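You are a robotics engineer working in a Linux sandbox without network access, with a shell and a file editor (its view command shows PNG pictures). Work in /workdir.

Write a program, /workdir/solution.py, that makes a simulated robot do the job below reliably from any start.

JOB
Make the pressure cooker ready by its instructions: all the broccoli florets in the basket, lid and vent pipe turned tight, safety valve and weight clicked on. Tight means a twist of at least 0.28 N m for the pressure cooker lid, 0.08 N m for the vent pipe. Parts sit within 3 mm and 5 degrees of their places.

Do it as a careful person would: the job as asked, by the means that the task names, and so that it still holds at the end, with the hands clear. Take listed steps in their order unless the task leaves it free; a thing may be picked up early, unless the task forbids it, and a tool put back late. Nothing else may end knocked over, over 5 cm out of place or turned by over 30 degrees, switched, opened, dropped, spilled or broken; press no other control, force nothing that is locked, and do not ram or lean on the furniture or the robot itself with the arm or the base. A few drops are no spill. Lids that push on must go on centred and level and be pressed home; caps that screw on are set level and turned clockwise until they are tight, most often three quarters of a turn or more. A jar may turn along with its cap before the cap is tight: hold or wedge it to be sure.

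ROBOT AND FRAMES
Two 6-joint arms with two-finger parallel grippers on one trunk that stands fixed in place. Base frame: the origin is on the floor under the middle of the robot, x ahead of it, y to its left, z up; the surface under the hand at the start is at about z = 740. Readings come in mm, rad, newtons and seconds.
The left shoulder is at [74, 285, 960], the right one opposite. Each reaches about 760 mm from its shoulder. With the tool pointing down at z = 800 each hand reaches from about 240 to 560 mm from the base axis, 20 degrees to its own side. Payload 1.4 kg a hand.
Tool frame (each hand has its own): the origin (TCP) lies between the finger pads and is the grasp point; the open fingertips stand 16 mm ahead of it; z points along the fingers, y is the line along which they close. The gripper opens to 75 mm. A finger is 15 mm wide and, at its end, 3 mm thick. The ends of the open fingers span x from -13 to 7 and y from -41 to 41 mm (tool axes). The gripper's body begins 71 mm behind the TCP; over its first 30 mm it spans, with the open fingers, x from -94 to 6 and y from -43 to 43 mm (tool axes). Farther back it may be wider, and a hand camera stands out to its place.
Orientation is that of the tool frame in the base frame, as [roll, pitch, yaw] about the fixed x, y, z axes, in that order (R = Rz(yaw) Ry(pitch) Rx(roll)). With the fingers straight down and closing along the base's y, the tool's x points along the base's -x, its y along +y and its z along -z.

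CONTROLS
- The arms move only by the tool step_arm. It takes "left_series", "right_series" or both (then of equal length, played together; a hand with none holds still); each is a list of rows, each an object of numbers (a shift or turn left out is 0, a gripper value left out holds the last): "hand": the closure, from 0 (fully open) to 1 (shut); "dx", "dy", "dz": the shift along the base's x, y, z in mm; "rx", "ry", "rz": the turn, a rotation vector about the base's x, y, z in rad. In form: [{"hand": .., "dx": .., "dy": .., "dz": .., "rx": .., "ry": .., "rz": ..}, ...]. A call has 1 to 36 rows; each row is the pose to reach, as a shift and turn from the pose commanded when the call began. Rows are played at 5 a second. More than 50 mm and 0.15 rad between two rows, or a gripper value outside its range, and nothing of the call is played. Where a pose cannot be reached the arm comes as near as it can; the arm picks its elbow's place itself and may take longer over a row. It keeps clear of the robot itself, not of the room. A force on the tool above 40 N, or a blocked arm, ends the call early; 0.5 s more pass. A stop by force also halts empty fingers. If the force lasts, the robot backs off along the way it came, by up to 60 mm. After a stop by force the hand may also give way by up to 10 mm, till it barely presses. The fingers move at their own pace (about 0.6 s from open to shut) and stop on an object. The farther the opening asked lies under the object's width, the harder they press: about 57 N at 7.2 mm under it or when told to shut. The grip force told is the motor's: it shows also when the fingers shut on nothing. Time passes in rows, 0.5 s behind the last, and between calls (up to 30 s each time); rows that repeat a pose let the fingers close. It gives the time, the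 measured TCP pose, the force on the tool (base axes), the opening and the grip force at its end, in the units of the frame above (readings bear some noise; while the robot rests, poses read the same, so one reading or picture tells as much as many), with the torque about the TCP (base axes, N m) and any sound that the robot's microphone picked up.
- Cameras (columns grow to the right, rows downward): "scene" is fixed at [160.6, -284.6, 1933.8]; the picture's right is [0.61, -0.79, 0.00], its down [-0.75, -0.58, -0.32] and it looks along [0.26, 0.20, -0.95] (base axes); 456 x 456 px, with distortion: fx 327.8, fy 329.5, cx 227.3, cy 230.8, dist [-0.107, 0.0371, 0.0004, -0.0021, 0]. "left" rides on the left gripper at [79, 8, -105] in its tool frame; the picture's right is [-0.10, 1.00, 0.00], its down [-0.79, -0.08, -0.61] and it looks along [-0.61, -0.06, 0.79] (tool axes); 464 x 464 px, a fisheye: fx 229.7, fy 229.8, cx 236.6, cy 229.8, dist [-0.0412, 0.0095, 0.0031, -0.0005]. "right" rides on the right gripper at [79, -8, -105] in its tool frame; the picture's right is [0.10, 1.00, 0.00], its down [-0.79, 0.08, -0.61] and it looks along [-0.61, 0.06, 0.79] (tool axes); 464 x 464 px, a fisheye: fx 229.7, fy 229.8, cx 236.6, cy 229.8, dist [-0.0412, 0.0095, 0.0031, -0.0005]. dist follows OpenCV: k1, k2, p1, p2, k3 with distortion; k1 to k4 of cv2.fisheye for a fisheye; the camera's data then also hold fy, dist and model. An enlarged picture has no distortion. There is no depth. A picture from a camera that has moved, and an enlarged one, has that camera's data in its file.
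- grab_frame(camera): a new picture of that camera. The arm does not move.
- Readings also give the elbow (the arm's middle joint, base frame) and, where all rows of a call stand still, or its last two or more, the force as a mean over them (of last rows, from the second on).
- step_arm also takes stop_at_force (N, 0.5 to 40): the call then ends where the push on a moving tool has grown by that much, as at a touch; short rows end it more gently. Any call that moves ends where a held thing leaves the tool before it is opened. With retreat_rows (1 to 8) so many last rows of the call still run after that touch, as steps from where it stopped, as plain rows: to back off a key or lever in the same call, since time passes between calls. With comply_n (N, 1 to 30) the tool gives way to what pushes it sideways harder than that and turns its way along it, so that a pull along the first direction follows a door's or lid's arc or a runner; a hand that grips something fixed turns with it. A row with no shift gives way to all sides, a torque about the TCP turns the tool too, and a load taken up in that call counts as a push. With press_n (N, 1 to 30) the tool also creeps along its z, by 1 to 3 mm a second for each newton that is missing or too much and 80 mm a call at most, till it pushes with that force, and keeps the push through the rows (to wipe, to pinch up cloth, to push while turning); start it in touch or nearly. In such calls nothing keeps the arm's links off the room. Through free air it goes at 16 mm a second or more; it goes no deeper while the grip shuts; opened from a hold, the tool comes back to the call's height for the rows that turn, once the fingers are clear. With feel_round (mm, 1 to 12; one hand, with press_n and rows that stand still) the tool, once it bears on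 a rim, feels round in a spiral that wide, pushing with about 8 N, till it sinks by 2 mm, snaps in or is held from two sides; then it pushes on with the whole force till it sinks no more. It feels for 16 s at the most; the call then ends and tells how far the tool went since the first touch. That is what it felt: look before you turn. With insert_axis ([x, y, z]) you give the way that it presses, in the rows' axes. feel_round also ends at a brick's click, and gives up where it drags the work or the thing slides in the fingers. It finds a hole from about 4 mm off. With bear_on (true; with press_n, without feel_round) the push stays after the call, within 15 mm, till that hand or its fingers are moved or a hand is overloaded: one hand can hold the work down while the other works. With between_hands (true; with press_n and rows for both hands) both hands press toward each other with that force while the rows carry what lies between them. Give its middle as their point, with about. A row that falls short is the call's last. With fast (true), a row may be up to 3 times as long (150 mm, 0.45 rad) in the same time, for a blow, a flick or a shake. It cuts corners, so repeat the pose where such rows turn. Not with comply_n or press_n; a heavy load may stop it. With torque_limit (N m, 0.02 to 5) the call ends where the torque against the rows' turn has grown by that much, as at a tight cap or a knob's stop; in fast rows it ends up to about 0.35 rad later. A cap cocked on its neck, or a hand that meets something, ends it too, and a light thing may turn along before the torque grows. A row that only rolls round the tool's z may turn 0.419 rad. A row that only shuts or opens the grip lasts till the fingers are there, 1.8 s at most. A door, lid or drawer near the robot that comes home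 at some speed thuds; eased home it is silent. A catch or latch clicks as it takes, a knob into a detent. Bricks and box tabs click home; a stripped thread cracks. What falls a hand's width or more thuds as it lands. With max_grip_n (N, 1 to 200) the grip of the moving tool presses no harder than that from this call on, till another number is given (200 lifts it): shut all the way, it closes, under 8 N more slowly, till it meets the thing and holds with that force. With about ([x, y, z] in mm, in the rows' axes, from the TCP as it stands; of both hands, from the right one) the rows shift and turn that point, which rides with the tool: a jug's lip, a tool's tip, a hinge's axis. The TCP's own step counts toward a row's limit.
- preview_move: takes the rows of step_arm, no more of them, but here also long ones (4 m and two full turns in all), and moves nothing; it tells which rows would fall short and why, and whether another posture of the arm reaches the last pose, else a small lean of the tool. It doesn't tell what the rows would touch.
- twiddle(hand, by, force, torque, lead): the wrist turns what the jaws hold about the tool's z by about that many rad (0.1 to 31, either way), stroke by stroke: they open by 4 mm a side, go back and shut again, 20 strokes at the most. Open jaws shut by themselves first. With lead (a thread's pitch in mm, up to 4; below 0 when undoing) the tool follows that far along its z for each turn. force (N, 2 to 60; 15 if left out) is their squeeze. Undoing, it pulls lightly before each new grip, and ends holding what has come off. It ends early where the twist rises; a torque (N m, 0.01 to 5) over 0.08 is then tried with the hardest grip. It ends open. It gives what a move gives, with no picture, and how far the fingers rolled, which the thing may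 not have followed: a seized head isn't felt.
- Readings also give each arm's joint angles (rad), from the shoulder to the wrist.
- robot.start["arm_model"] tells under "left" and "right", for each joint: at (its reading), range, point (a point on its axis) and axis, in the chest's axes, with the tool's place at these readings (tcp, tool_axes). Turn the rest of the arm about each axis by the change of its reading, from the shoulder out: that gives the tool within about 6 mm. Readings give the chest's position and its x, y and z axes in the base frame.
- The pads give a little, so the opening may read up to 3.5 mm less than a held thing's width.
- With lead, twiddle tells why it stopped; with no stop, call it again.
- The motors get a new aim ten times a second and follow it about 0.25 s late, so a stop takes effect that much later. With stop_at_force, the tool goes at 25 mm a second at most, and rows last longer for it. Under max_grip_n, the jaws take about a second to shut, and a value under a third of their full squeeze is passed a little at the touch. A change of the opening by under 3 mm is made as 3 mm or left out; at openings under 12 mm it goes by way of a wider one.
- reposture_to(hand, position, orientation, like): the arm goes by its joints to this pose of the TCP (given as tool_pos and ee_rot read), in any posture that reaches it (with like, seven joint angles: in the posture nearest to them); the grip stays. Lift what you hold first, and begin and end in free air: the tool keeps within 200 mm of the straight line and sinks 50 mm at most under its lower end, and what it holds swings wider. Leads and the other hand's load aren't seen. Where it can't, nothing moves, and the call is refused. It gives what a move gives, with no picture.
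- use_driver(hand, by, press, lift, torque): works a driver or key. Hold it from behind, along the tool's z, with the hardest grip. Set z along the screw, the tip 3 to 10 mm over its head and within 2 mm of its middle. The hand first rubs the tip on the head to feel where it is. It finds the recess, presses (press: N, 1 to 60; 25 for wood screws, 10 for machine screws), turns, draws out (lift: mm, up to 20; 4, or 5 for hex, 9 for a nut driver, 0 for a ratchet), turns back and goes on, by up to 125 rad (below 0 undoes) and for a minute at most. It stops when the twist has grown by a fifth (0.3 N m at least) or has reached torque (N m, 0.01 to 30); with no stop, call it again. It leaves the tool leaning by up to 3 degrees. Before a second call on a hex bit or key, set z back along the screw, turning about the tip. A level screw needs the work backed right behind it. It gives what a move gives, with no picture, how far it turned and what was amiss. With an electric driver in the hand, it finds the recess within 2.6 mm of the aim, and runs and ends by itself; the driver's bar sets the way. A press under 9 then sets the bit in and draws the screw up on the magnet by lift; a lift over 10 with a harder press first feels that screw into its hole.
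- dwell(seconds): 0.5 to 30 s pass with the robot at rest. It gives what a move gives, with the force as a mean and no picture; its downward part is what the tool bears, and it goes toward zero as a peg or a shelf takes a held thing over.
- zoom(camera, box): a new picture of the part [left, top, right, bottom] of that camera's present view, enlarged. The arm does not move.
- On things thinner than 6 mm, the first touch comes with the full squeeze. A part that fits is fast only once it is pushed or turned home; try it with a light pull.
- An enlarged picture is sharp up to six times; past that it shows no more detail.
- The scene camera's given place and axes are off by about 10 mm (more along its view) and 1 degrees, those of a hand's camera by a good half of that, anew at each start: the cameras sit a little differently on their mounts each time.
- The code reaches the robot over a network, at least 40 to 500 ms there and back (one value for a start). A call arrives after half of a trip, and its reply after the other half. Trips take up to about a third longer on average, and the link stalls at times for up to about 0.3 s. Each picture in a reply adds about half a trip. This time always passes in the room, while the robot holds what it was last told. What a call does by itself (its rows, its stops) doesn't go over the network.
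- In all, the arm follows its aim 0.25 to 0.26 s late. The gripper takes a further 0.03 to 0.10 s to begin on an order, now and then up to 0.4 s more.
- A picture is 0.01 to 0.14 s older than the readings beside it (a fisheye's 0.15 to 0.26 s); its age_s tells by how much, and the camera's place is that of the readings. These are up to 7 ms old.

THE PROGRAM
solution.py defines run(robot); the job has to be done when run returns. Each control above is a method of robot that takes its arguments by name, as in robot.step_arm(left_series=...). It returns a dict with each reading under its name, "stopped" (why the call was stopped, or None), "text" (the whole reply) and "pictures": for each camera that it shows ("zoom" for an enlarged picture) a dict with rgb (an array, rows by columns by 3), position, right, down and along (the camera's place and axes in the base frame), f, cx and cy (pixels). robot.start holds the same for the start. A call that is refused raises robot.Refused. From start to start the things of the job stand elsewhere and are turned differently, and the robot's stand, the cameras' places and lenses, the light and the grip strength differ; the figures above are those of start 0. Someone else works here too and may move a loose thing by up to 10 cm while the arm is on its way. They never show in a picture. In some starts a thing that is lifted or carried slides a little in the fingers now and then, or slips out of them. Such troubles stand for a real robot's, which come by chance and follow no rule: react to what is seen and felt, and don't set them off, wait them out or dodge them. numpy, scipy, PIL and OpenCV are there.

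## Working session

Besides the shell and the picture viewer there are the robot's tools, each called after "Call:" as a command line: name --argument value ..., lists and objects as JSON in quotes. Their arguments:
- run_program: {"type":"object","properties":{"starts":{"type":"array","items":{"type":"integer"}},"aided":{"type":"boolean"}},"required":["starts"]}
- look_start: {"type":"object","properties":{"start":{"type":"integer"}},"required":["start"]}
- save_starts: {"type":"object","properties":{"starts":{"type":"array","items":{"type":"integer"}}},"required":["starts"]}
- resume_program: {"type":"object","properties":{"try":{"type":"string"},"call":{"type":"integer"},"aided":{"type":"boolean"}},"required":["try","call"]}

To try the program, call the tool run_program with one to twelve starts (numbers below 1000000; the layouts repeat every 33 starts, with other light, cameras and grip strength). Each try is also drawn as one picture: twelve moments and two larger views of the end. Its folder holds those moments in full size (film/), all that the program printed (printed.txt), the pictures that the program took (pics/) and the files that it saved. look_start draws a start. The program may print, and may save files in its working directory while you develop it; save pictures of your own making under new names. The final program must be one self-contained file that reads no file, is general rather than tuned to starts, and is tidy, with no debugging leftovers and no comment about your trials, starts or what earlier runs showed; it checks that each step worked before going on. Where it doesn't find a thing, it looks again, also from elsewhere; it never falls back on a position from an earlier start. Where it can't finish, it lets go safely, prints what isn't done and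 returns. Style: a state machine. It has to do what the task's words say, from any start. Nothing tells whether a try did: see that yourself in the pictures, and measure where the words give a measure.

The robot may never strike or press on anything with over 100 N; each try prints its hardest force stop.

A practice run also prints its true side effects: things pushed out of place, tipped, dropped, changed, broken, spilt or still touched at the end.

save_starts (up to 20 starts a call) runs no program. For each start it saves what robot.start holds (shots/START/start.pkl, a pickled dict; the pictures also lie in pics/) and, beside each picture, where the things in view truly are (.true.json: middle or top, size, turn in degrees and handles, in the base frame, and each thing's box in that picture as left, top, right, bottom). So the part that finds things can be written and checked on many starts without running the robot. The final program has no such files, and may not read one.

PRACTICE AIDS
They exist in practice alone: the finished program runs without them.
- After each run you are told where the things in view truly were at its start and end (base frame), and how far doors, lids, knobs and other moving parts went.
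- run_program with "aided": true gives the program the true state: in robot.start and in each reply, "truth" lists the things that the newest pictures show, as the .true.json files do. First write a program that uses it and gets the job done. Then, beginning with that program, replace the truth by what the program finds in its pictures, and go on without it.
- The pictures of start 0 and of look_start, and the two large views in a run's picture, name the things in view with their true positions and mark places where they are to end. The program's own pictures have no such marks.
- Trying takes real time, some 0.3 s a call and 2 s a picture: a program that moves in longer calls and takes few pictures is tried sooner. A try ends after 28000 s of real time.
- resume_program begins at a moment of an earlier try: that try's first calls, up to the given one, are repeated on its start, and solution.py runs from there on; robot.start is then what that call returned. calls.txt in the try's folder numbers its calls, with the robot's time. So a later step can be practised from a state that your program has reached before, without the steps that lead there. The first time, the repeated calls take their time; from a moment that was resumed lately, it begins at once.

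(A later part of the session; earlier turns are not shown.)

```bash
cd /workdir && cat dev/src/60_plan.py dev/src/70_bench.py
```

```text
# ---------------------------------------------------------------- planning grips, stopovers and the pot's way

HOVER, NEAR, NOOSE_RISE = 60.0, 24.0, 36.0
STOPOVER = 7.0
CROWDED = 135.0
Move = collections.namedtuple("Move", "arm tool spot cost")


def effort(arm, tools, room, opening):
    """What speaks against each pose of the tool; infinite where it is out of reach or would hit something."""
    slack = np.min([arm.slack(tools), arm.slack(backed(tools, NEAR)) + 4, arm.slack(raised(tools, NEAR)) + 4], 0)
    cost, within = np.full(slack.shape, np.inf), slack > 4
    tools, balls = tools[within], hand_shape(opening)
    clearance = np.minimum(arm.clearance(room, tools, balls), arm.clearance(room, backed(tools, 40), balls))
    exits = np.array([raised(tools, height) for height in range(45, 166, 30)])
    cramped = (clearance > 1) & (exits[..., 2, 3] < TABLE + 220) & (arm.slack(exits) < 0)
    leaving = np.full(cramped.shape, np.inf)
    leaving[cramped] = arm.clearance(room, arm.drawn_in(exits[cramped]), balls)
    clearance = np.minimum(clearance, leaving.min(0) - 14)
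    strain = (np.maximum(24 - slack[within], 0) / 5 + np.maximum(14 - clearance, 0) / 2
              + 4 * np.arccos(np.clip(-tools[:, 2, 2], -1, 1)) + 0.6 * np.abs(arm.reach.posture(tools)[5]))
    cost[within] = np.where(clearance > 1, strain + 8 * arm.failures_at(tools), np.inf)
    return cost


def blindness(tools, room, depth):
    """What speaks against each pose where something stands between the camera and a point that far ahead."""
    shares = np.array([0.2, 0.3, 0.4, 0.5, 0.65, 0.8])
    balls = np.array([(79 * share, 0, depth - (105 + depth + NEAR) * share, 5, 0) for share in shares])
    clearance = room.clearance(carried(tools, balls), balls[:, 3:])
    return np.where(clearance < -5, np.inf, 9.0 * (clearance < 0))


def grip_effort(arm, thing, tools, room):
    """The effort of taking the thing with each pose of the tool. A small thing has to be in sight."""
    costs = effort(arm, tools, room, thing.opening)
    if thing.small:
        costs[costs < np.inf] += blindness(tools[costs < np.inf], room, 8)
    return costs


def margins(points, chart, posts):
    """How far the points are from everything that stands on the table, and from its edges."""
    least = np.min([look_up(layer, points) for layer in (chart.inside, chart.card, chart.low)], 0)
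    for x, y, _, outer, _ in posts:
        least = np.minimum(least, np.hypot(points[..., 0] - x, points[..., 1] - y) - outer)
    return least


def free_spots(thing, room, feet):
    """Frames in which the thing could be set down, on the table or on the board, and what speaks against each."""
    points = GRID[::3, ::3].reshape(-1, 2)
    board = look_up(room.chart.board, points)
    margin = margins(points, room.chart, room.posts) - thing.radius
    margin = np.minimum(margin, np.where(board > 0, board - thing.radius, 1.5 * (-board - min(thing.radius, 22))))
    distance = np.min([np.linalg.norm(points - foot[:2], axis=1) for foot in feet], 0)
    spots, taken = [], np.zeros(len(points), bool)
    for index in np.argsort(distance / 20 - np.minimum(margin, 45)):
        if margin[index] > 8 and distance[index] < 640 and not taken[index]:
            taken |= np.linalg.norm(points - points[index], axis=1) < 40
            spots.append((pose([*points[index], room.chart.level(points[index])]), max(35 - margin[index], 0) / 6))
    return spots


def plan_move(thing, arms, room, goal=None, keep_off=None):
    """The first move of the easiest way to bring the thing to one of the goal's frames in the first arm's hand,
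    or None if there is no way.

    With keep_off, posts that mark ground to be cleared, the thing is to be set down somewhere else, within reach.
    """
    grips, drawbacks, unfitness = (np.array(part) for part in zip(*thing.grips()))
    eased = np.array([thing.tip(one) @ one for one in grips])

    def rate(arm, frames, room, upright):
        """For each frame and grip, the effort in the best stance and the tool's pose in it."""
        each = [thing.stances(frame)[:, None] @ (grips if is_lying(frame) else upright) for frame in frames]
        tools = np.concatenate(each)
        costs = np.split(grip_effort(arm, thing, tools, room), np.cumsum([len(some) for some in each])[:-1])
        return np.array([cost.min(0) for cost in costs]), tools[costs[0].argmin(0), np.arange(len(grips))]

    finish = drawbacks + unfitness
    if goal is not None:
        finish += effort(arms[0], goal[:, None] @ grips, room, thing.release).min(0)
    here = [rate(arm, [thing.frame], room, grips) for arm in arms]
    total = here[0][0][0] + finish
    best = Move(arms[0], here[0][1][total.argmin()], None, total.min() if keep_off is None else np.inf)
    later = room if keep_off is None else Room(room.chart, [room.posts, keep_off])
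    spots = free_spots(thing, later, [arm.reach.foot for arm in arms])
    if spots and best.cost > finish.min() + STOPOVER + 3:
        frames, levels, against = zip(*[(frame, spot[2, 3], cost)
                                        for spot, cost in spots for frame in thing.rests(spot)])
        far = np.array([[max(arm.reach.distance(frame[:3, 3]) - 560, 0) / 20 for frame in frames] for arm in arms])
        there = [rate(arm, frames, later, eased)[0] + (against + some)[:, None] for arm, some in zip(arms, far)]
        onward = np.min(there[0] + finish, 1)
        if keep_off is not None:
            onward = np.minimum(onward, np.min(np.array(there) + drawbacks, (0, 2)) + finish.min() + 3 * STOPOVER)
        for costs in there * 2:
            leaving = np.min(costs + onward[:, None], 0) + drawbacks + STOPOVER
            onward = np.minimum(onward, np.min(costs + leaving, 1))
        for arm, (cost, tools), costs in zip(arms, here, there):
            total = cost + drawbacks + costs + onward[:, None] + STOPOVER
            if total.min() < best.cost:
                spot, index = np.unravel_index(total.argmin(), total.shape)
                best = Move(arm, tools[index], (frames[spot], levels[spot]), total.min())
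    return best if best.cost < np.inf else None


def taking_effort(arm, thing, frame, room):
    grips = np.array([one for one, _, _ in thing.grips()])
    return grip_effort(arm, thing, thing.stances(frame)[:, None] @ grips, room).min()


def lid_shifts(lid, arm, room):
    """Shifts that bring a far lid nearer, and what speaks against each."""
    bearing = arm.reach.bearing(lid.place)
    shifts = np.array([-length * toward(bearing + rad(angle))
                       for length in range(30, 226, 13) for angle in range(-40, 41, 10)])
    ways = lid.place + np.linspace(0, 1, 6)[:, None, None] * shifts
    spare = np.minimum(margins(ways, room.chart, room.posts), look_up(room.chart.board, ways)) - lid.radius
    spare = np.min(spare + np.maximum(12 - spare[0], 0), 0)
    taking = [min(taking_effort(arm, Lid(), shifted(lid.frame, shift + 15 * toward(bearing)), room),
                  60 + shift @ toward(bearing) / 8) for shift in shifts]
    cost = taking + np.linalg.norm(shifts, axis=1) / 40 + np.maximum(25 - spare, 0) / 4
    return shifts, np.where(spare < 5, np.inf, cost)


def plan_pull(lid, arm, room):
    """Where to grip a lid that is too far off to be lifted, and the shift that brings it nearer; or None."""
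    shifts, against = lid_shifts(lid, arm, room)
    grips, drawbacks, _ = (np.array(part) for part in zip(*lid.grips()))
    tools, balls = lid.plumb @ grips, hand_shape(lid.opening)
    slack = arm.slack(tools)
    drawbacks += np.where(slack < 4, np.inf, np.maximum(20 - slack, 0) / 2)
    drawbacks += 6 * np.abs(arm.reach.posture(tools)[4]) + 3 * arm.failures_at(tools)
    chosen = np.argsort(drawbacks + np.maximum(15 - arm.clearance(room, tools, balls), 0) / 3)[:30]
    pulls = np.tile(tools[chosen], (3, len(shifts), 1, 1, 1))
    pulls[..., :3, 3] += np.array([0, 0.5, 1])[:, None, None, None] * shifts[:, None]
    clearance = arm.clearance(room, pulls, balls).min(0)
    cost = against[:, None] + drawbacks[chosen] + np.where(clearance < 0, np.inf, np.maximum(15 - clearance, 0) / 3)
    shift, index = np.unravel_index(cost.argmin(), cost.shape)
    print("   pull", cost.min(), slack[chosen][index], clearance[shift, index], shifts[shift], np.degrees(arm.reach.posture(tools[chosen[index]])[3:]), grips[chosen[index]][:3, 3])
    return (tools[chosen[index]], shifts[shift]) if cost.min() < np.inf else None


def noose(lid_place, away, play, tilt):
    """The ring's frame when it is round the lid's knob, with that play on the far side, and tilted up toward there."""
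    axes = turn(away * UP) @ turn([0, -tilt, 0]) @ turn(np.pi / 2 * UP)
    return pose(lid_place + (22 + play) * toward(away) + 37 * UP + axes @ [0, 80, 0], axes)


def plan_noose(lid, arm, room):
    """The tool's poses that loop the held ring over the lid's knob, pull and lift it off, and the lid's shift."""
    hold = spun(arm.hold, [heading(inverse(arm.hold)[:3, 3]) - np.pi / 2])[0]
    shifts, against = lid_shifts(lid, arm, room)
    choices, balls = [], arm.shape()
    for shift, cost in zip(shifts[against < np.inf], against[against < np.inf]):
        away = heading(-shift)
        for play, first, last in itertools.product((26, 18, 10), rad([0, 5, 10]), rad([-4, -20])):
            down, off = noose(lid.place, away, play, first), noose(lid.place + shift, away, 30, last)
            pull = [noose(lid.place + share * shift, away, -5, first + share * (last - first)) for share in (0.5, 1)]
            tools = np.array([raised(down, NOOSE_RISE), down, *pull, off, raised(off, NOOSE_RISE)]) @ inverse(hold)
            choices.append((cost + (26 - play) / 2 + 10 * abs(last), tools, shift))
    if choices:
        costs, tools, shifts = (np.array(part) for part in zip(*choices))
        slack, clearance = arm.slack(tools).min(1), arm.clearance(room, tools, balls).min(1)
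        costs += np.where((slack < 2) | (clearance < 1), np.inf,
                          np.maximum(25 - slack, 0) / 3 + np.maximum(12 - clearance, 0) / 2)
        best = costs.argmin()
        print("   noose", costs[best], slack[best], clearance[best], tools[best][:, :3, 3].round().tolist(), np.degrees(arm.reach.posture(tools[best])[3:]).round().tolist())
        if costs.min() < np.inf:
            return tools[costs.argmin()], shifts[costs.argmin()]
    raise Trouble("the lid is out of reach, even with the ring")


def plan_way(pot, foot, chart, loose):
    """Points along which to slide the pot to where the arm works best, and the loose things that are in the way."""
    ground = np.min([chart.inside + 16, chart.board, chart.low, chart.card - 45], 0) - 80
    points = GRID[::2, ::2].reshape(-1, 2)
    distance = np.linalg.norm(points - foot[:2], axis=1)
    ends = points[(look_up(ground, points) > 8) & (distance > 290) & (distance < 410)]
    if not len(ends):
        raise Trouble("there is no room for the pot within reach")
    shares = np.linspace(0, 1, 21)[:, None]
    across = unit(ends - pot.place[:2])[:, ::-1] * [1, -1]
    bows = np.arange(-120, 121, 15)
    ways = (pot.place[:2] + shares * (ends - pot.place[:2])[:, None, None]
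            + bows[:, None, None] * np.sin(np.pi * shares) * across[:, None, None])
    room = look_up(ground, ways)
    room = np.min(room + np.maximum(22 - room[..., :1], 0) * np.maximum(1 - 4 * shares[:, 0], 0), 2)
    distance = np.linalg.norm(ends - foot[:2], axis=1)[:, None]
    cost = (np.maximum(22 - room, 0) ** 2 / 25 + np.abs(bows) / 60
            + np.linalg.norm(ends - pot.place[:2], axis=1)[:, None] / 80
            + np.maximum(np.abs(distance - 335) - 20, 0) ** 2 / 110)
    gaps = []
    for thing in loose:
        apart = np.linalg.norm(ways - thing.middle[:2], axis=3)
        passing = np.min(apart - np.minimum(80 + thing.radius + 14, apart[..., :1] - 2 + 40 * shares[:, 0]), 2)
        gaps.append(np.minimum(passing, apart[..., -1] - (CROWDED + thing.radius if thing.small else 0)))
        shifting = 40 if flat_distance(thing.place, pot.place) < CROWDED else 12 if thing.radius > 90 else 6
        cost += np.where(gaps[-1] < 0, shifting + 20 * thing.stuck, np.maximum(15 - gaps[-1], 0) / 8)
    best = np.unravel_index(cost.argmin(), cost.shape)
    return ways[best], [thing for thing, spare in zip(loose, gaps) if spare[best] < 0]


# ---------------------------------------------------------------- finding, taking and setting down

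# Azimuth (degrees), radius, height, pitch and roll (degrees) of the postures from which the table is searched.
LOOKOUTS = {"left": [(-35, 300, 250, 8, 0), (-20, 330, 220, 3, 60), (-12, 320, 240, 28, 0), (22, 310, 240, 20, 0),
                     (18, 330, 220, 3, -65)],
            "right": [(40, 300, 250, 8, 0), (15, 330, 220, 3, -60), (18, 320, 240, 28, 0), (-4, 300, 240, 12, 0),
                      (5, 330, 220, 3, 60)]}


class Bench:
    """The two arms and what they know of the table."""

    def __init__(self, robot):
        readings = dict(robot.start)
        self.left, self.right = self.arms = [Arm(robot, side, readings) for side in ("left", "right")]
        self.calibration, self.chart, self.wanted = Calibration(self.arms), None, None
        self.pot, self.lid, self.basket, self.trivet, self.ring = self.big = [Pot(), Lid(), Basket(), Trivet(), Ring()]
        self.pipe, self.valve, self.weight, self.florets = Pipe(), Valve(), Weight(), [Floret() for _ in range(3)]
        self.things = self.big + [self.pipe, self.valve, self.weight] + self.florets
        self.ring.level = TABLE + 15

    def room(self, *without):
        if self.chart is None:
            return Room(None, [[(520, 50, SOLID, 400, TABLE + 120)]])
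        held = [arm.held for arm in self.arms]
        return Room(self.chart, [thing.obstacles() for thing in self.things
                                 if thing.frame is not None and thing not in without and thing not in held])

    def park(self, arm):
        """Draw the arm up and swing it out to its own side, as far as the wall allows."""
        azimuths = [45] if arm is self.left else [-5] if self.chart is None else [-45, -35, -25, -15, -5]
        tools = np.array([arm.reach.tool([rad(azimuth), 250, 220, 0.1, 0, 0]) for azimuth in azimuths])
        tool = tools[np.argmax(np.minimum(arm.clearance(self.room(), tools, hand_shape(FULL_OPENING)), 50))]
        if gap(arm.tool, tool)[0] > 30:
            arm.travel(tool, self.room())

    def use(self, arm):
        self.park(self.right if arm is self.left else self.left)

    def look_about(self, arm, swing=0.0):
        """Go from lookout to lookout and give a picture at each."""
        self.use(arm)
        for azimuth, radius, height, pitch, roll in LOOKOUTS[arm.side]:
            posture = [rad(azimuth + swing), radius, height, rad(pitch), 0, rad(roll)]
            arm.travel(arm.reach.tool(posture), self.room(), FULL_OPENING)
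            yield arm.view()

    def survey(self, swing):
        """Calibrate both hands, chart the table and find the things on it."""
< truncated lines 256-279 >
....things[len(self.big):]:
            self.pick_out(thing, views)

    def pick_out(self, thing, views):
        """Find roughly where a thing stands on the table. True if these pictures show it."""
        if thing.small:
            covers = [self.pot, self.lid, self.basket] + [self.ring] * (thing is self.weight)
            claimed = [other.place for other in self.things
                       if other is not thing and other.name == thing.name and other.frame is not None]
            places = [place for place in small_sightings(thing, views, covers, self.chart)
                      if all(flat_distance(place, other) > 30 for other in claimed)]
            places.sort(key=lambda place: sum(flat_distance(place, other) < 30 for other in thing.not_at))
            levels = [self.chart.level(place) for place in places]
            if not places and self.lid.frame is not None:
                levels = [self.lid.place[2] + 25]
                places = [place for view in views for place, _ in blobs(view, thing, levels[0] + thing.pivot)
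                          if 28 < flat_distance(place, self.lid.place) < 85 and norm(place - view.eye) < 350]
            if not places:
                return False
            thing.level = levels[0]
            frame = pose([*places[0][:2], thing.level])
        else:
            others = [other for other in self.big[1:] if other.name != thing.name and other.frame is not None
                      and flat_distance(other.place, self.pot.place) > self.pot.radius]
            on_pot = [TABLE + self.pot.top] * (thing in (self.ring, self.lid))
            for level in [thing.level] + [one for one in [TABLE] + on_pot if abs(one - thing.level) > 25]:
                sightings = [one for one in round_sightings(thing, views, level, others)
                             if level < TABLE + 50 or flat_distance(one[0], self.pot.place) < 110]
                if sightings:
                    break
            else:
                return False
            thing.level = level
            _, _, view, found = max(sightings, key=lambda one: one[1])
            frame = thing.find_turn([view], found.frame)
        thing.frame, thing.mark, thing.fitted = frame, object(), not thing.small
        return True

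    def search(self, arm, thing):
        """Look for a thing that is not where it was: from here, from higher up, then from all the lookouts."""
        if self.pick_out(thing, [arm.view()]):
            return
        arm.travel(arm.drawn_in(raised(arm.tool, max(TABLE + 230 - arm.tool[2, 3], 0))), self.room(), FULL_OPENING)
        if self.pick_out(thing, [arm.view()]):
            return
        for swing in (0, 8):
            for other in sorted(self.arms, key=lambda one: one is not arm):
                if self.pick_out(thing, list(self.look_about(other, swing))):
                    return
        raise Trouble("the %s is nowhere to be seen" % thing.name)

    def sight(self, arm, thing, spread):
        """Measure a thing at rest that is thought to be within that spread of its frame. True if it is there."""
        view = arm.close_view(thing.middle, thing.top / 2 + 12 + 1.5 * spread) if thing.small else arm.view()
        frame = thing.measure(view.past(arm.held) if arm.held else view, spread)
        if frame is None:
            return False
        if flat_distance(frame[:3, 3], thing.place) > 20:
            thing.mark = object()
        if thing.bands and tilt_of(frame) < rad(4) and abs(frame[2, 3] - thing.level) < 10:
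            local = inverse(view.camera) @ frame
            self.calibration.add(view, frame, thing, thing.level)
            self.calibration.solve(1)
            view.aim()
            frame = view.camera @ local
        thing.frame, thing.fitted = frame, True
        return True

    def inspect(self, thing):
        """Get a close look at a thing of which only the place is known."""
        for _ in range(4):
            if thing.frame is None:
                self.search(self.left, thing)
            if thing.fitted:
                return
            tools = pose(thing.middle) @ np.array([grip(np.zeros(3), depth, lean, yaw) for depth in (80, 125)
                                                   for lean in (0, 20, 40) for yaw in range(0, 360, 20)])
            blind = np.concatenate([np.minimum(blindness(some, self.room(thing), depth), 25) + depth / 30
                                    for some, depth in zip(np.split(tools, 2), (80, 125))])
            costs = np.array([effort(arm, tools, self.room(), FULL_OPENING) + blind for arm in self.arms])
            side, index = np.unravel_index(costs.argmin(), costs.shape)
            if costs.min() == np.inf:
                raise Trouble("the %s is out of reach" % thing.name)
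            arm = self.arms[side]
            self.use(arm)
            arm.travel(tools[index], self.room(), FULL_OPENING)
            if not self.sight(arm, thing, 22):
                arm.failures.append(tools[index])
                thing.not_at.append(thing.place)
                self.search(arm, thing)
        if not thing.fitted:
            raise Trouble("the %s cannot be made out" % thing.name)

    def grasp(self, arm, thing, tool):
        """Steer the fingers to that pose on the thing and shut them. False if it turned out to be elsewhere."""
        def leeways(tool):
            clearance = arm.clearance(self.room(thing), raised(tool, thing.sunk)[None], hand_shape(thing.opening))
            return np.minimum([arm.slack_as_read([tool])[0], clearance[0]], 3)

        self.use(arm)
        planned = leeways(tool)
        arm.travel(arm.drawn_in(backed(tool, HOVER)), self.room(), thing.opening)
        for look, spread in enumerate((15, 6, 6, 6)):
            before = thing.frame
            if not self.sight(arm, thing, spread):
                arm.failures.append(tool)
                arm.line(arm.drawn_in(raised(arm.tool, 50)))
                self.search(arm, thing)
                return False
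            moved = thing.motion_since(before) @ tool
            length, angle = gap(moved, tool)
            if length > 18 or angle > rad(15) or np.any(leeways(moved) < planned - 5):
                arm.failures += [tool] * int(length < 10)
                arm.line(arm.drawn_in(raised(arm.tool, NEAR)))
                return False
            tool, back = moved, NEAR * (look == 0 or look < 3 and length > 7)
            lift = thing.small * max(thing.bottom + 2.2 - apply(tool, fingertips(thing.opening))[:, 2].min(), 0)
            arm.settle(backed(raised(tool, lift), back), thing.speed)
            if not back:
                break
        there = gap(arm.tool, raised(tool, lift))[0] < 7
        if there:
            arm.shut(thing.squeeze)
            thing.mark = object()
        if not there or not thing.width[0] < arm.opening < thing.width[1]:
            arm.failures.append(tool)
            self.let_go(arm, thing.opening)
            raise Trouble("the fingers missed the " + thing.name)
        arm.held, arm.hold, arm.origin = thing, inverse(raised(tool, lift)) @ thing.frame, None
        return True

    def take(self, arm, thing, tool):
        if not self.grasp(arm, thing, tool):
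            return False
        arm.origin = (thing.frame, thing.level)
        arm.steer(arm.drawn_in(raised(arm.tool, 30)), 50.0)
        self.check_hold(arm)
        return True

    def check_hold(self, arm, view=None):
        """See that the thing is still in the hand, and how it sits there."""
        thing = arm.held
        thing.frame = arm.tool @ arm.hold
        if arm.opening < thing.width[0]:
            raise Trouble("the %s slipped out of the fingers" % thing.name)
        if thing.edges:
            view = view or (arm.close_view(thing.middle, thing.top / 2 + 16) if thing.small else arm.view())
            pinch, across = apply(arm.tool, 8 * UP), arm.tool[:3, 1]
            fits = [fit(view, thing.edges, turned(thing.frame, turn(share * thing.swinging * across), pinch),
                        leeway_in_hand(arm.tool, 3, thing.swinging), 6, thing.pivot)
                    for share in (0, -1.3, 1.3, -3.3, 3.3)]
            found = max(fits, key=lambda one: one.score - 0.2 * gap(one.frame, thing.frame)[1])
            if found.score > thing.least_score:
                thing.frame, arm.hold = found.frame, inverse(arm.tool) @ found.frame

    def easiest(self, arm, frames):
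        """Of the frames that the held thing might get, the one that suits the arm best."""
        cost = effort(arm, frames @ inverse(arm.hold), self.room(), arm.held.release)
        return frames[np.argmin(np.where(cost < np.inf, cost, 1000 - arm.slack(frames @ inverse(arm.hold))))]

    def let_go(self, arm, opening, rise=45.0):
        if arm.held:
            arm.held.frame, arm.held = arm.tool @ arm.hold, None
        arm.set_opening(opening, max_grip_n=200)
        arm.line(arm.drawn_in(raised(arm.tool, rise)), 60.0)

    def set_down(self, arm, frame, level):
        thing = arm.held
        landing = self.easiest(arm, arm.landings(frame))
        arm.travel(arm.drawn_in(raised(landing, 25) @ inverse(arm.hold)), self.room())
        self.check_hold(arm)
        arm.settle(raised(landing, 10) @ inverse(arm.hold), 50.0)
        arm.steer(raised(landing, -1) @ inverse(arm.hold), 20.0)
        self.let_go(arm, thing.release)
        thing.frame, thing.level = pose(frame[:3, 3], levelled(landing, frame[:3, 2])[:3, :3]), level

    def put_aside(self, arm):
        """Set down what the hand holds, on a free spot near by, or else where it was taken."""
        thing, room = arm.held, self.room()
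        thing.frame = arm.tool @ arm.hold
        choices = [(effort(arm, arm.landings(frame) @ inverse(arm.hold), room, thing.release).min() + against
                    + flat_distance(spot[:3, 3], thing.place) / 50, frame, spot[2, 3])
                   for spot, against in free_spots(thing, room, [arm.reach.foot]) for frame in thing.rests(spot)]
        self.set_down(arm, *min([(np.inf, *arm.origin)] + choices, key=lambda choice: choice[0])[1:])

    def free_hand(self, arm):
        """After trouble: set down what is still held, or note where it was lost, and back off."""
        thing = arm.held
        if thing is not None and arm.origin:
            arm.shut(thing.squeeze)
            if arm.opening > thing.width[0]:
                arm.line(arm.drawn_in(raised(arm.tool, 25)), 40.0)
                return self.put_aside(arm)
            frame, arm.held = arm.tool @ arm.hold, None
            fell_back = flat_distance(frame[:3, 3], arm.origin[0][:3, 3]) < 20
            thing.level = arm.origin[1] if fell_back else self.chart.level(frame[:3, 3])
            thing.frame, thing.fitted = shifted(levelled(frame), (thing.level - frame[2, 3]) * UP), False
        if arm.held or arm.clearance(self.room(), arm.tool[None], arm.shape())[0] < 20:
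            self.let_go(arm, min(arm.opening + 12, FULL_OPENING))

    def leave_below(self, arm):
        """The last way to get rid of a load: lower it until it touches, and let go."""
        if arm.held:
            arm.held.frame = arm.tool @ arm.hold
            arm.line(raised(arm.tool, TABLE - arm.held.bottom), 25.0, stop_at_force=10)
            self.let_go(arm, arm.held.release)

    def look_at_far_lid(self):
        """See from nearer by where the lid lies. Gives a stand-in for it that is seen and held from the side."""
        arm, lid, far = self.left, self.lid, FarLid()
        self.use(arm)
        for _ in range(3):
            lookout = arm.reach.tool([arm.reach.bearing(lid.place), 440, 200, rad(12), 0, 0])
            arm.travel(lookout, self.room(), FULL_OPENING)
            frame = lid.measure(arm.close_view(lid.middle, 135), 20)
            if frame is not None:
                far.frame = lid.frame = raised(frame, lid.level - frame[2, 3])
                return far
            self.search(arm, lid)
        raise Trouble("the lid cannot be made out")

    def pull_lid_nearer(self):
        """Drag the lid by its knob. False if the fingers do not get there."""
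        arm, lid = self.left, self.look_at_far_lid()
        pull = plan_pull(lid, arm, self.room(self.lid))
        if pull is None:
            return False
        tool, shift = pull
        try:
            if self.grasp(arm, lid, tool):
                arm.line(shifted(arm.tool, shift), 16.0)
                lid.frame, arm.held = arm.tool @ arm.hold, None
                arm.set_opening(lid.release, max_grip_n=200)
                arm.steer(backed(arm.tool, NEAR), 40.0)
                arm.steer(arm.drawn_in(raised(arm.tool, 70)), 60.0)
                if not self.sight(arm, lid, 20):
                    self.search(arm, lid)
        finally:
            self.lid.frame, self.lid.mark = lid.frame, object()
        return True

    def rope_lid_nearer(self):
        """Loop the sealing ring over the lid's knob, draw the lid nearer with it and put the ring down again."""
        arm, lid = self.left, self.look_at_far_lid()

        def follow_lid():
            if not self.sight(arm, lid, 20) and not self.pick_out(lid, [arm.view()]):
                raise Trouble("the lid is not where it was")
            lid.frame = raised(lid.frame, lid.level - lid.place[2])
            self.lid.frame, self.lid.mark = lid.frame, object()

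        ways = arm.reach.bearing(lid.place) + rad([0, 10, -10])
        self.fetch(self.ring, np.array([noose(lid.place, away, 14, rad(8)) for away in ways]))
        tools, _ = plan_noose(lid, arm, self.room(self.lid))
        arm.travel(tools[0], self.room())
        self.check_hold(arm)
        follow_lid()
        (over, down, halfway, end, off, clear), shift = plan_noose(lid, arm, self.room(self.lid))
        arm.settle(over, 30.0, 2.0)
        arm.steer(down, 20.0)
        truth(arm, "lid", "ring")
        arm.follow([down, halfway, end], 20.0)
        truth(arm, "lid", "ring")
        arm.follow([end, off, clear], 30.0)
        lid.frame = shifted(lid.frame, shift)
        self.check_hold(arm)
        follow_lid()
        self.put_aside(arm)

    def fetch(self, thing, goal=None, keep_off=None):
        """Get a thing into the left hand with a grip that suits the goal, or else just off the ground to keep off."""
        self.wanted = thing
        for _ in range(10):
            self.inspect(thing)
            thing.frame = raised(thing.frame, thing.sunk)
            move = plan_move(thing, self.arms, self.room(thing), goal, keep_off)
            if move is None:
                if thing is not self.lid or not self.pull_lid_nearer():
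                    raise Trouble("there is no way to take the " + thing.name)
            elif self.take(move.arm, thing, move.tool):
                if move.spot:
                    self.set_down(move.arm, *move.spot)
                if not move.spot or keep_off is not None:
                    return
        raise Trouble("the %s could not be got hold of" % thing.name)
```

```bash
cd /workdir && cat dev/src/80_job.py
```

```text
# ---------------------------------------------------------------- the job's states

TRIVET_SEAT, BASKET_SEAT, RING_SEAT, LID_SEAT = 5.0, 30.0, 110.0, 108.0
PIPE_SEAT, VALVE_SEAT, WEIGHT_SEAT = STUD - 9.5 * UP, SOCKET - 7 * UP, STUD + 6 * UP
STEPS = {"put_trivet": "trivet in the pot",
         "put_basket": "basket on the trivet",
         "put_florets": "florets in the basket",
         "put_ring": "sealing ring on the pot",
         "put_lid": "lid on the pot",
         "tighten_lid": "lid turned tight",
         "put_pipe": "vent pipe turned tight",
         "put_valve": "safety valve clicked on",
         "put_weight": "weight clicked on"}
SECOND_LOOKS = rad([0, 70, 70])
MISHAPS, MOST_TROUBLES = (Trouble, ArithmeticError, IndexError, ValueError, cv2.error), 8


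class Job(Bench):
    """Each state does a step, checks it and names the state that comes next."""

    def __init__(self, robot):
        super().__init__(robot)
        self.troubles, self.undone = collections.Counter(), list(STEPS)
        self.way, self.pot_placed, self.aboard, self.greens = None, False, {}, np.zeros((0, 2))

    def next_step(self, done=None):
        self.undone = [step for step in self.undone if step != done]
        return self.undone[0] if self.undone else "finish"

    def look_around(self):
        self.survey((0, 8, -8)[sum(self.troubles.values()) % 3])
        return "draw_lid"

    def lid_in_reach(self):
        arm, lid = self.left, self.lid
        farther = shifted(lid.frame, 15 * toward(arm.reach.bearing(lid.place)))
        return arm.reach.distance(lid.place) < 640 or taking_effort(arm, lid, farther, self.room(lid)) < np.inf

    def draw_lid(self):
        """Pull a far lid within reach while the pot is not yet under the arm. If it is too far, it has to wait."""
        for _ in range(5):
            if self.lid_in_reach() or not self.pull_lid_nearer():
                break
        return "clear_way"

    def loose(self):
        return [thing for thing in self.things[1:] if thing.frame is not None and not self.over_pot(thing)]

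    def overshadowed(self, thing, cooker, keep_off):
        """Whether the cooker would so hinder taking a thing that it had better be set aside."""
        room = self.room(thing, self.pot, *self.aboard)
        free, beside = (min(taking_effort(arm, thing, thing.frame, one) for arm in self.arms)
                        for one in (room, Room(self.chart, [room.posts, cooker])))
        if beside > free + 1: print("   shadow", thing.name, free, beside)
        move = beside > free + 6 and plan_move(thing, self.arms, self.room(thing), None, keep_off)
        return bool(move) and move.cost < beside + STOPOVER

    def clear_way(self):
        """Set aside what stands in the pot's way, or could not be taken once the pot is in its place."""
        self.way, in_the_way = plan_way(self.pot, self.left.reach.foot, self.chart, self.loose())
        pot, lid = Pot(), Lid()
        pot.frame = pose([*self.way[-1], TABLE], turn(self.left.reach.bearing(self.way[-1]) * UP))
        lid.frame = raised(pot.frame, LID_SEAT)
        cooker = np.vstack([pot.obstacles(), lid.obstacles()]) + [0, 0, 0, 14, 0]
        keep_off = np.vstack([[[*point, SOLID, 100, 0] for point in self.way], [*self.way[-1], SOLID, 145, 0], cooker])
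        print("   way", self.way[-1], self.left.reach.distance(self.way[-1]), [one.name for one in in_the_way])
        for thing in in_the_way + [other for other in self.loose() if other not in in_the_way]:
            if thing in in_the_way or thing.stuck < 2 and self.overshadowed(thing, cooker, keep_off):
                thing.stuck += 1
                self.fetch(thing, keep_off=keep_off)
                thing.stuck = 0
        return "slide_pot"

    def slide_pot(self):
        """Slide the pot along its way, by its brim or else by the knob of its tight lid."""
        arm, pot = self.left, self.pot
        handle = self.lid if self.lid in self.aboard else pot
        grips, drawbacks, _ = (np.array(part) for part in zip(*handle.grips()))
        grips = (spun(np.eye(4), ALL_ROUND)[:, None] @ grips).reshape(-1, 4, 4)
        for attempt in range(7):
            self.pot_placed = flat_distance(pot.place, self.way[-1]) < 14 + 4 * attempt
            if self.pot_placed:
                return self.next_step()
            way = self.way[min(np.argmin(np.linalg.norm(self.way - pot.place[:2], axis=1)) + 1, len(self.way) - 1):]
            swing = 0.0 if self.aboard else wrap(2 * (arm.reach.bearing(way[-1]) - heading(pot.frame[:, 0]))) / 2
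            frames = np.array([handle.frame] + [
                shifted(turned(handle.frame, turn(share * swing * UP)), [*(point - pot.place[:2]), 0])
                for point, share in zip(way, np.linspace(0, 1, len(way) + 1)[1:])])
            tools = frames[:, None] @ grips
            costs = effort(arm, tools, self.room(pot, *self.aboard), handle.opening)
            costs[0] = effort(arm, tools[0], self.room(pot, handle), handle.opening)
            reached = np.sum(np.cumsum(costs, 0) < np.inf, 0)
            pulling = np.mean(np.sum(unit(np.diff(frames[:, :2, 3], axis=0))[:, None]
                                     * unit(tools[1:, :, :2, 3] - frames[1:, None, :2, 3]), 2), 0)
            total = (costs[0] + np.mean(np.where(costs < np.inf, costs, 25), 0) + np.tile(drawbacks, len(ALL_ROUND))
                     - 4 * pulling * (handle is pot) + np.where(reached > 1, 0, np.inf))
            best = total.argmin()
            if total[best] == np.inf:
                raise Trouble("the pot is out of reach")
            if self.grasp(arm, handle, tools[0, best]):
                self.drag_pot(frames[:reached[best]] @ inverse(frames[0]) @ arm.tool)
        raise Trouble("the pot does not come to its place")

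    def drag_pot(self, tools):
        """Pull the pot along, make up for its lag, ease the strain and see where it has got to."""
        arm, pot = self.left, self.pot
        hold = inverse(arm.tool) @ pot.frame
        arm.follow(list(tools), 60.0)
        lag = (tools[-1] - arm.tool)[:3, 3] * [1, 1, 0]
        for share in (1, -0.7):
            arm.steer(shifted(arm.tool, share * lag), 40.0)
        frame = arm.tool @ hold
        self.let_go(arm, arm.held.release, 60)
        self.move_pot(frame)
        if self.lid in self.aboard:
            self.look_at_lid()
        else:
            self.move_pot(pot.find_turn([self.look_into_pot(15)], pot.frame))

    def stow(self, thing):
        """Note that a thing rides with the pot from now on."""
        self.aboard[thing] = inverse(self.pot.frame) @ thing.frame

    def move_pot(self, frame):
        self.pot.frame = frame
        for thing, local in self.aboard.items():
            thing.frame = frame @ local

    def over_pot(self, thing):
        """Whether a thing is in or on the pot. What lies on the table may be under its brim."""
        return thing.frame is not None and (flat_distance(thing.place, self.pot.place)
                                            < (self.lid.radius if thing.place[2] > TABLE + 50 else 78))

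    def handiest(self, tools, room, opening, turn_by=0.0):
        """Of those poses, one that suits the left arm and is turned by about that angle from its present one."""
        angles = np.array([gap(tool, self.left.tool)[1] for tool in tools])
        return tools[np.argmin(effort(self.left, tools, room, opening) + 3 * np.abs(angles - turn_by))]

    def look_down(self, place, turn_by=0.0):
        """A picture from straight over that place."""
        arm, room = self.left, self.room()
        tool = self.handiest(spun(pose(place), ALL_ROUND) @ grip([60, 0, 0], 85, 0), room, FULL_OPENING, turn_by)
        self.use(arm)
        arm.travel(arm.drawn_in(tool), room, FULL_OPENING)
        return arm.view()

    def look_into_pot(self, spread=8, turn_by=0.0):
        """A picture from over the pot's middle, with the pot measured in it."""
        for _ in range(3):
            view = self.look_down(self.pot.middle, turn_by)
            frame = self.pot.measure(view, spread)
            if frame is not None:
                self.move_pot(frame)
                return view
            spread = 15
            self.search(self.left, self.pot)
            self.move_pot(self.pot.frame)
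        raise Trouble("the pot cannot be made out")

    def find_in_pot(self, thing, height, spread):
        """Measure a round thing that should lie at that height in the pot, if need be from several sides."""
        for turn_by in SECOND_LOOKS:
            view = self.look_into_pot(turn_by=turn_by)
            thing.frame = shifted(thing.frame, (self.pot.place[2] + height - thing.place[2]) * UP)
            frame = thing.measure(view, 15 if turn_by else spread, seated=True)
            if frame is not None:
                thing.frame = frame
                return inverse(self.pot.frame) @ frame
        thing.frame = None
        raise Trouble("the %s is not in the pot" % thing.name)

    def sight_pot(self, mark):
        """Measure the pot past the thing in the left hand, by its own rim or by a thing that lies on it."""
        view = self.left.view()
        self.check_hold(self.left, view)
        frame = mark.measure(view.past(self.left.held), 5, seated=True)
        if frame is None:
            raise Trouble("the pot is not where it was")
        self.move_pot(frame if mark is self.pot else shifted(self.pot.frame, (frame[:3, 3] - mark.place) * [1, 1, 0]))

    def bring_to_pot(self, thing, seats, drop):
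        """Set a thing on one of those seats in the pot's frame, letting go that high over it."""
        arm, pot = self.left, self.pot
        self.fetch(thing, pot.frame @ raised(seats, max(drop, 0)))
        seat = raised(inverse(pot.frame) @ self.easiest(arm, pot.frame @ raised(seats, drop)), -drop)
        depth = max(pot.top - seat[2, 3], 10)
        arm.travel(arm.drawn_in(pot.frame @ raised(seat, depth + 14) @ inverse(arm.hold)), self.room())
        for _ in range(3):
            self.sight_pot(pot)
            goal = pot.frame @ raised(seat, depth + 8)
            miss = flat_distance(apply(inverse(goal), thing.place), (0, 0))
            arm.settle(goal @ inverse(arm.hold), 40.0)
            if miss < 1.2:
                break
        if depth > 20:
            arm.settle(pot.frame @ raised(seat, depth / 2) @ inverse(arm.hold), 40.0)
        return self.leave_in_pot(thing, pot.frame @ raised(seat, drop) @ inverse(arm.hold))

    def leave_in_pot(self, thing, tool):
        arm = self.left
        arm.line(tool, 25.0, stop_at_force=14)
        if arm.opening < thing.width[0] or gap(arm.tool, tool)[0] > 8:
            raise Trouble("the %s did not get to its seat" % thing.name)
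        tool = arm.tool
        self.let_go(arm, thing.release, self.under_brim(tool))
        return tool

    def under_brim(self, tool):
        """How far the tool has to rise to be clear of the pot."""
        return max(self.pot.place[2] + self.pot.top + 35 - tool[2, 3], 30)

    def nudge(self, thing, tool, shift, drop):
        """Take a seated thing again, where it was let go if that is known, and shift it a little."""
        arm = self.left
        if tool is None:
            tools = (thing.stances(raised(thing.frame, max(drop, 0)))[:, None]
                     @ np.array([one for one, _, unfitness in thing.grips() if not unfitness])).reshape(-1, 4, 4)
            tool = tools[effort(arm, tools, self.room(thing), thing.release).argmin()]
        arm.travel(arm.drawn_in(raised(tool, self.under_brim(tool))), self.room(thing), thing.release)
        arm.settle(raised(tool, 1 if drop < 0 else -0.5), 50.0)
        arm.shut(thing.squeeze)
        arm.held, arm.hold, arm.origin = thing, inverse(arm.tool) @ thing.frame, None
        tool = shifted(arm.tool, shift)
        arm.steer(raised(arm.tool, 4), 20.0)
        arm.settle(raised(tool, 4), 20.0, 0.4)
        return self.leave_in_pot(thing, raised(tool, -1 if drop < 0 else 0.5))

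    def put_in_pot(self, thing, height, drop, play):
        """Seat a round thing in the pot, and shift it until it is seen to be in the middle, within that play."""
        seats = spun(pose(height * UP), ALL_ROUND)
        tool = None if self.over_pot(thing) else self.bring_to_pot(thing, seats, drop)
        for _ in range(5):
            local = self.find_in_pot(thing, height, 15 if tool is None else 5)
            print("   seated", thing.name, local[:3, 3], np.degrees(tilt_of(local)))
            if norm(local[:2, 3]) < play and tilt_of(local) < rad(3) and abs(local[2, 3] - height) < 6:
                return self.stow(thing)
            if norm(local[:2, 3]) > 7:
                tool = self.bring_to_pot(thing, seats, drop)
            else:
                tool = self.nudge(thing, tool, -self.pot.frame[:3, :2] @ local[:2, 3], drop)
        raise Trouble("the %s does not sit in the middle of the pot" % thing.name)

    def put_trivet(self):
        self.put_in_pot(self.trivet, TRIVET_SEAT, -1.0, 1.9)
        return self.next_step("put_trivet")

    def put_basket(self):
        self.put_in_pot(self.basket, BASKET_SEAT, -1.0, 1.6)
        return self.next_step("put_basket")

    def greens_in_basket(self):
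        """The points of a 2 mm grid in the pot's frame at which the basket shows broccoli."""
        view = self.look_into_pot()
        grid = np.mgrid[-70:71:2, -70:71:2, BASKET_SEAT + 24:BASKET_SEAT + 25].T.reshape(-1, 3)
        grid = grid[np.hypot(grid[:, 0], grid[:, 1]) < 64]
        tint = tints(view.sample(view.sharp, view.project(apply(self.pot.frame, grid)))) - self.left.table_tint
        return grid[Floret.coloured(tint), :2]

    def put_florets(self):
        floret = next((one for one in self.florets if one not in self.aboard), None)
        if floret is None:
            self.put_in_pot(self.basket, BASKET_SEAT, -1.0, 1.9)
            return self.next_step("put_florets")
        if not self.over_pot(floret):
            slots = spun(np.eye(4), rad(np.arange(0, 360, 6))) @ pose([-28, 0, BASKET_SEAT + 3])
            crowding = np.array([np.sum(np.linalg.norm(self.greens - slot[:2, 3], axis=1) < 27) for slot in slots])
            self.bring_to_pot(floret, slots[crowding < crowding.min() + 10], 23.0)
            floret.frame = raised(floret.frame, -23)
        before, self.greens = self.greens, self.greens_in_basket()
        print("   greens", len(self.greens) * 4)
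        if 4 * (len(self.greens) - len(before)) < Floret.area[0]:
            floret.frame, floret.fitted = None, False
            raise Trouble("the floret is not in the basket")
        self.stow(floret)
        return "put_florets"

    def put_ring(self):
        """Seat the ring, but first use it to get a lid that is still too far off."""
        self.aboard.pop(self.ring, None)
        for _ in range(4):
            if not self.lid_in_reach() and not self.pull_lid_nearer():
                self.rope_lid_nearer()
        self.put_in_pot(self.ring, RING_SEAT, 2.5, 2.4)
        return self.next_step("put_ring")

    def put_lid(self):
        if not self.over_pot(self.lid):
            self.lower_lid()
        before = self.pot.frame
        self.lid.level = before[2, 3] + LID_SEAT
        self.lid.frame = shifted(self.lid.frame, (self.lid.level - self.lid.place[2]) * UP)
        self.look_at_lid()
        local = inverse(before) @ self.lid.frame
        if norm(local[:2, 3]) < 6 and local[2, 3] < LID_SEAT + 4.5 and tilt_of(local) < rad(2.5):
            return self.next_step("put_lid")
        self.move_pot(before)
        self.fetch(self.lid, keep_off=self.pot.obstacles())
        raise Trouble("the lid lay askew")

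    def lower_lid(self):
        arm, pot, lid = self.left, self.pot, self.lid
        seats = spun(pose(LID_SEAT * UP), ALL_ROUND)
        self.fetch(lid, pot.frame @ seats)
        seat = inverse(pot.frame) @ self.easiest(arm, pot.frame @ seats)
        tool = pot.frame @ raised(seat, 35) @ inverse(arm.hold)
        aside = np.array([shifted(tool, side * tool[:3, 1]) for side in (-120, 120)])
        arm.travel(aside[np.argmin(effort(arm, aside, self.room(), lid.release))], self.room())
        self.sight_pot(self.ring)
        arm.travel(pot.frame @ raised(seat, 30) @ inverse(arm.hold), self.room())
        self.check_hold(arm)
        arm.settle(pot.frame @ raised(seat, 16) @ inverse(arm.hold), 30.0, 0.6)
        arm.line(pot.frame @ raised(seat, -2) @ inverse(arm.hold), 12.0, stop_at_force=14)
        height = apply(inverse(pot.frame), (arm.tool @ arm.hold)[:3, 3])[2]
        print("   lid down at", height, arm.force, arm.stopped)
        if arm.opening < lid.width[0] or height > LID_SEAT + 14:
            raise Trouble("the lid does not go down over the rim")
        self.let_go(arm, lid.release)

    def look_at_lid(self):
        """Measure the lid on the pot from above."""
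        lid, pot = self.lid, self.pot
        for _ in range(3):
            view = self.look_down(lid.middle + 20 * UP)
            frame = lid.measure(view, 12)
            if frame is not None:
                frame = lid.find_turn([view], frame)
                expected = pot.frame @ self.aboard[lid] if lid in self.aboard else frame
                swing = heading(frame[:, 0]) - heading(expected[:, 0])
                self.move_pot(shifted(turned(pot.frame, turn(swing * UP)), (frame[:3, 3] - pot.place) * [1, 1, 0]))
                lid.frame = frame
                print("   lid", lid.place - self.pot.place, np.degrees(tilt_of(lid.frame)), np.degrees(heading(lid.frame[:, 0])))
                return
            self.search(self.left, lid)
        raise Trouble("the lid cannot be made out")

    def wound_back(self, thing, opening):
        """The upright grip on a thing that leaves the wrist most room to turn it clockwise, and that room."""
        arm = self.left
        tools = spun(levelled(thing.frame), rad(np.arange(0, 360, 5))) @ thing.grip(0)
        free = effort(arm, tools, self.room(thing), opening) < np.inf
        room = np.array([np.argmin(np.r_[np.roll(free, -index - 1)[::-1], False]) for index in range(len(free))])
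        if room.max() < 6:
            raise Trouble("there is no room to turn the " + thing.name)
        return tools[room.argmax()], rad(5) * (room.max() - 1)

    def tighten(self, thing, torque, press, step, least_turn, most_turn):
        """Turn a thing clockwise, stroke by stroke, until it twice resists with that torque. True if it does.

        Resistance before the least turn counts only once it has been met with three separate grips.
        """
        arm, last, jams = self.left, thing.wound + most_turn, 0
        for _ in range(30):
            tool, room = self.wound_back(thing, thing.opening)
            if not self.grasp(arm, thing, tool):
                raise Trouble("the %s is not where it was" % thing.name)
            frame = thing.frame
            made = arm.twist(thing.place, room - rad(15), step, press_n=press, torque_limit=torque)
            print("   twisted", np.degrees(made), np.degrees(room), np.degrees(thing.wound + made))
            if "torque" in str(arm.stopped):
                firmer = 1.0 if thing.wound + made > least_turn else 1.3
                made += arm.twist(thing.place, rad(15), rad(1.5), press_n=press, torque_limit=firmer * torque)
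                print("   again", np.degrees(made))
            jams = jams + 1 if "torque" in str(arm.stopped) else 0
            self.let_go(arm, thing.release, 30)
            thing.frame, thing.wound = spun(frame, [-made])[0], thing.wound + made
            if jams >= (1 if thing.wound > least_turn else 3):
                return True
            if thing.wound > last:
                break
        return False

    def tighten_lid(self):
        if not any(self.tighten(self.lid, torque, 28, rad(4), rad(70), rad(240)) for torque in (0.45, 0.36)):
            self.lid.wound = 0.0
            raise Trouble("the lid does not get tight")
        self.look_at_lid()
        self.stow(self.lid)
        return self.next_step("tighten_lid")

    def sight_lid(self, *covers):
        frame = self.lid.measure(self.left.view().past(*covers), 8)
        if frame is None:
            raise Trouble("the lid is not where it was")
        self.lid.frame = frame

    def line_up(self, thing, mark, edges, mouth):
        """Hold a fitting over the mouth of its seat, by pictures that show both it and a mark on the lid.

        Mark and mouth are frames on the lid. Gives the fitting's frame at the mouth.
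        """
        arm, lid = self.left, self.lid
        height = 1.6 * (thing.radius + 4)
        arm.travel(lid.frame @ raised(mouth, height) @ inverse(arm.hold), self.room())
        thing.frame = arm.tool @ arm.hold
        self.sight_lid(thing)
        for attempt in range(6):
            view = arm.close_view(apply(lid.frame @ mouth, 0.8 * height * UP), 22 + thing.radius)
            self.check_hold(arm, view)
            found = fit(view.past(thing), edges, lid.frame @ mark, leeway(2.5, 0.4, 0.004, 0.15), 3)
            if found.score > 0.27 and found.seen > 0.3:
                swing = heading(apply(inverse(lid.frame), found.place)) - heading(mark[:3, 3])
                lid.frame = spun(lid.frame, [swing])[0]
                lid.frame = shifted(lid.frame, found.place - (lid.frame @ mark)[:3, 3])
            miss = inverse(lid.frame @ mouth) @ thing.frame
            print("   miss", miss[:3, 3], np.degrees(miss[:2, 2]), round(found.score, 2))
            if norm(miss[:2, 3]) < 0.7 + 0.15 * attempt and tilt_of(miss) < rad(1.5):
                break
            arm.steer(lid.frame @ raised(mouth, height) @ inverse(arm.hold), 20.0)
        return lid.frame @ mouth

    def put_on_lid(self, thing, mark, edges, mouth):
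        """Fetch a fitting and slide it onto its seat, of which the mouth is a point on the lid."""
        arm, lid, depth = self.left, self.lid, thing.depth
        mouths = spun(pose(mouth), ALL_ROUND)
        self.fetch(thing, lid.frame @ raised(mouths, -depth))
        clicks = arm.clicks
        mouth = raised(inverse(lid.frame) @ self.easiest(arm, lid.frame @ raised(mouths, -depth)), depth)
        for attempt in range(4):
            goal = self.line_up(thing, mark, edges, mouth)
            arm.settle(raised(goal, 3) @ inverse(arm.hold), 20.0, 0.6, 2)
            arm.lower(raised(goal, -depth) @ inverse(arm.hold))
            if attempt > 1:
                arm.play([arm.tool] * 3, press_n=8, feel_round=3)
            thing.frame = arm.tool @ arm.hold
            self.sight_lid(thing)
            self.check_hold(arm)
            local = apply(inverse(lid.frame @ mouth), thing.place)
            say(arm, "on lid %s" % local)
            if local[2] < -thing.least_depth and norm(local[:2]) < 3:
                thing.clicked = arm.clicks > clicks
                return self.let_go(arm, thing.release, 30)
            arm.line(raised(arm.tool, 15), 20.0)
        raise Trouble("the %s does not go onto its seat" % thing.name)

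    def sits_on_lid(self, thing, seat, above):
        """Whether a look from close by shows the fitting upright on that point of the lid, or up to so much above."""
        arm, lid = self.left, self.lid
        self.aboard.pop(thing, None)
        if not self.over_pot(thing):
            return False
        axes = levelled(thing.frame)[:3, :3]
        for turn_by in SECOND_LOOKS:
            thing.frame = pose(apply(lid.frame, seat), axes)
            tool = self.handiest(spun(thing.frame, ALL_ROUND) @ thing.grip(0), self.room(thing), thing.opening, turn_by)
            arm.travel(raised(tool, 36), self.room(), thing.opening)
            self.sight_lid()
            thing.frame = pose(apply(lid.frame, seat + above / 2 * UP), axes)
            view = arm.close_view(thing.middle, 30)
            model, freedom = thing.seated_edges or thing.edges, leeway(1.5, 1 + above / 2, 0.02, 0.2)
            found = max((fit(view, model, frame, freedom, 4, thing.pivot) for frame in spun(thing.frame, thing.twists)),
                        key=lambda one: one.score)
            local = apply(inverse(lid.frame), found.place) - seat
            print("   sits", thing.name, local, np.degrees(tilt_of(found.frame)), round(found.score, 2))
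            if found.score > thing.least_score and norm(local[:2]) < 3 and -3.5 < local[2] < above + 2.5:
                thing.frame, thing.level, thing.fitted = found.frame, apply(lid.frame, seat)[2] + above / 2, True
                self.stow(thing)
                return True
        if not thing.clicked and thing.wound < np.pi:
            thing.frame, thing.fitted = None, False
        return False

    def mount(self, thing, seat, above, mark, edges, mouth):
        """See to it that a fitting stands on its seat, or up to so much above it."""
        if not self.sits_on_lid(thing, seat, above) and not thing.clicked and thing.wound < np.pi:
            thing.wound = 0.0
            self.put_on_lid(thing, mark, edges, mouth)
            if not self.sits_on_lid(thing, seat, above):
                raise Trouble("the %s does not stand on its seat" % thing.name)

    def put_pipe(self):
        self.mount(self.pipe, PIPE_SEAT, 5, pose(STUD), stud_edges, STUD)
        if not self.tighten(self.pipe, 0.12, 5, rad(8), rad(950), rad(2000)):
            raise Trouble("the vent pipe does not get tight")
        self.look_at_lid()
        if not self.sits_on_lid(self.pipe, PIPE_SEAT, 0):
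            raise Trouble("the vent pipe is not screwed down")
        return self.next_step("put_pipe")

    def click_on(self, thing, seat):
        """Press a fitting home with the shut fingertips, and listen for its click."""
        arm = self.left
        tools = spun(levelled(thing.frame), ALL_ROUND) @ grip([1, 0, thing.top], FINGERTIP, 0)
        tool, clicks = self.handiest(tools, self.room(thing), 0.0), arm.clicks
        arm.travel(raised(tool, 14), self.room(), 0.0)
        arm.settle(raised(tool, 4), 20.0, 0.7)
        arm.line(tool, 10.0)
        for force in (20, 30, 30):
            arm.play([arm.tool] * 12, press_n=force)
            say(arm, "pressed")
            thing.clicked |= arm.clicks > clicks
            if thing.clicked:
                break
        arm.line(raised(tool, 15), 20.0)
        if not self.sits_on_lid(thing, seat, 0) or not thing.clicked:
            raise Trouble("the %s has not clicked on" % thing.name)

    def put_valve(self):
        self.mount(self.valve, VALVE_SEAT, 3, pose(SOCKET), socket_edges, SOCKET)
        self.click_on(self.valve, VALVE_SEAT)
        return self.next_step("put_valve")

    def put_weight(self):
        pipe = pose(PIPE_SEAT, levelled(inverse(self.lid.frame) @ self.pipe.frame)[:3, :3])
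        self.mount(self.weight, WEIGHT_SEAT, 4, pipe, pipe_edges, PIPE_SEAT + self.pipe.top * UP)
        self.click_on(self.weight, WEIGHT_SEAT)
        return self.next_step("put_weight")

    def recover(self):
        """Free the hands, see where the pot is now, and take up the work again from the last part that lies loose."""
        for arm in self.arms:
            self.free_hand(arm)
        if self.chart is None:
            return "look_around"
        if self.next_step() == "tighten_lid" and not self.lid.wound:
            self.undone.insert(0, "put_lid")
        if "put_lid" not in self.undone:
            self.look_at_lid()
        elif not self.over_pot(self.lid):
            if not self.pot_placed:
                return "clear_way" if self.way is not None or self.troubles["put_trivet"] > 3 else "draw_lid"
            self.look_into_pot()
            if self.next_step() == "put_lid":
                self.undone.insert(0, "put_ring")
            if not self.over_pot(self.ring) and flat_distance(self.pot.place, self.way[-1]) > 25:
                return "clear_way"
        crowded = (self.wanted in self.loose() and self.wanted.small and self.wanted.fitted
                   and flat_distance(self.wanted.place, self.pot.place) < CROWDED)
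        return "clear_way" if crowded else self.next_step()

    def finish(self):
        """Bring the hands clear and tell how far the job has got."""
        for arm in self.arms:
            for step in (self.free_hand, self.leave_below, self.park):
                with contextlib.suppress(*MISHAPS):
                    step(arm)
        print("Not done: " + ", ".join(STEPS[step] for step in self.undone) if self.undone else "Done.")
        return None


def carry_out(job, state):
    while state is not None:
        try:
            state = getattr(job, state)()
        except MISHAPS as trouble:
            print("Trouble: %s." % trouble)
            job.troubles[job.next_step()] += 1
            state = "recover" if job.troubles[job.next_step()] < MOST_TROUBLES else "finish"


def run(robot):
    carry_out(Job(robot), "look_around")
```

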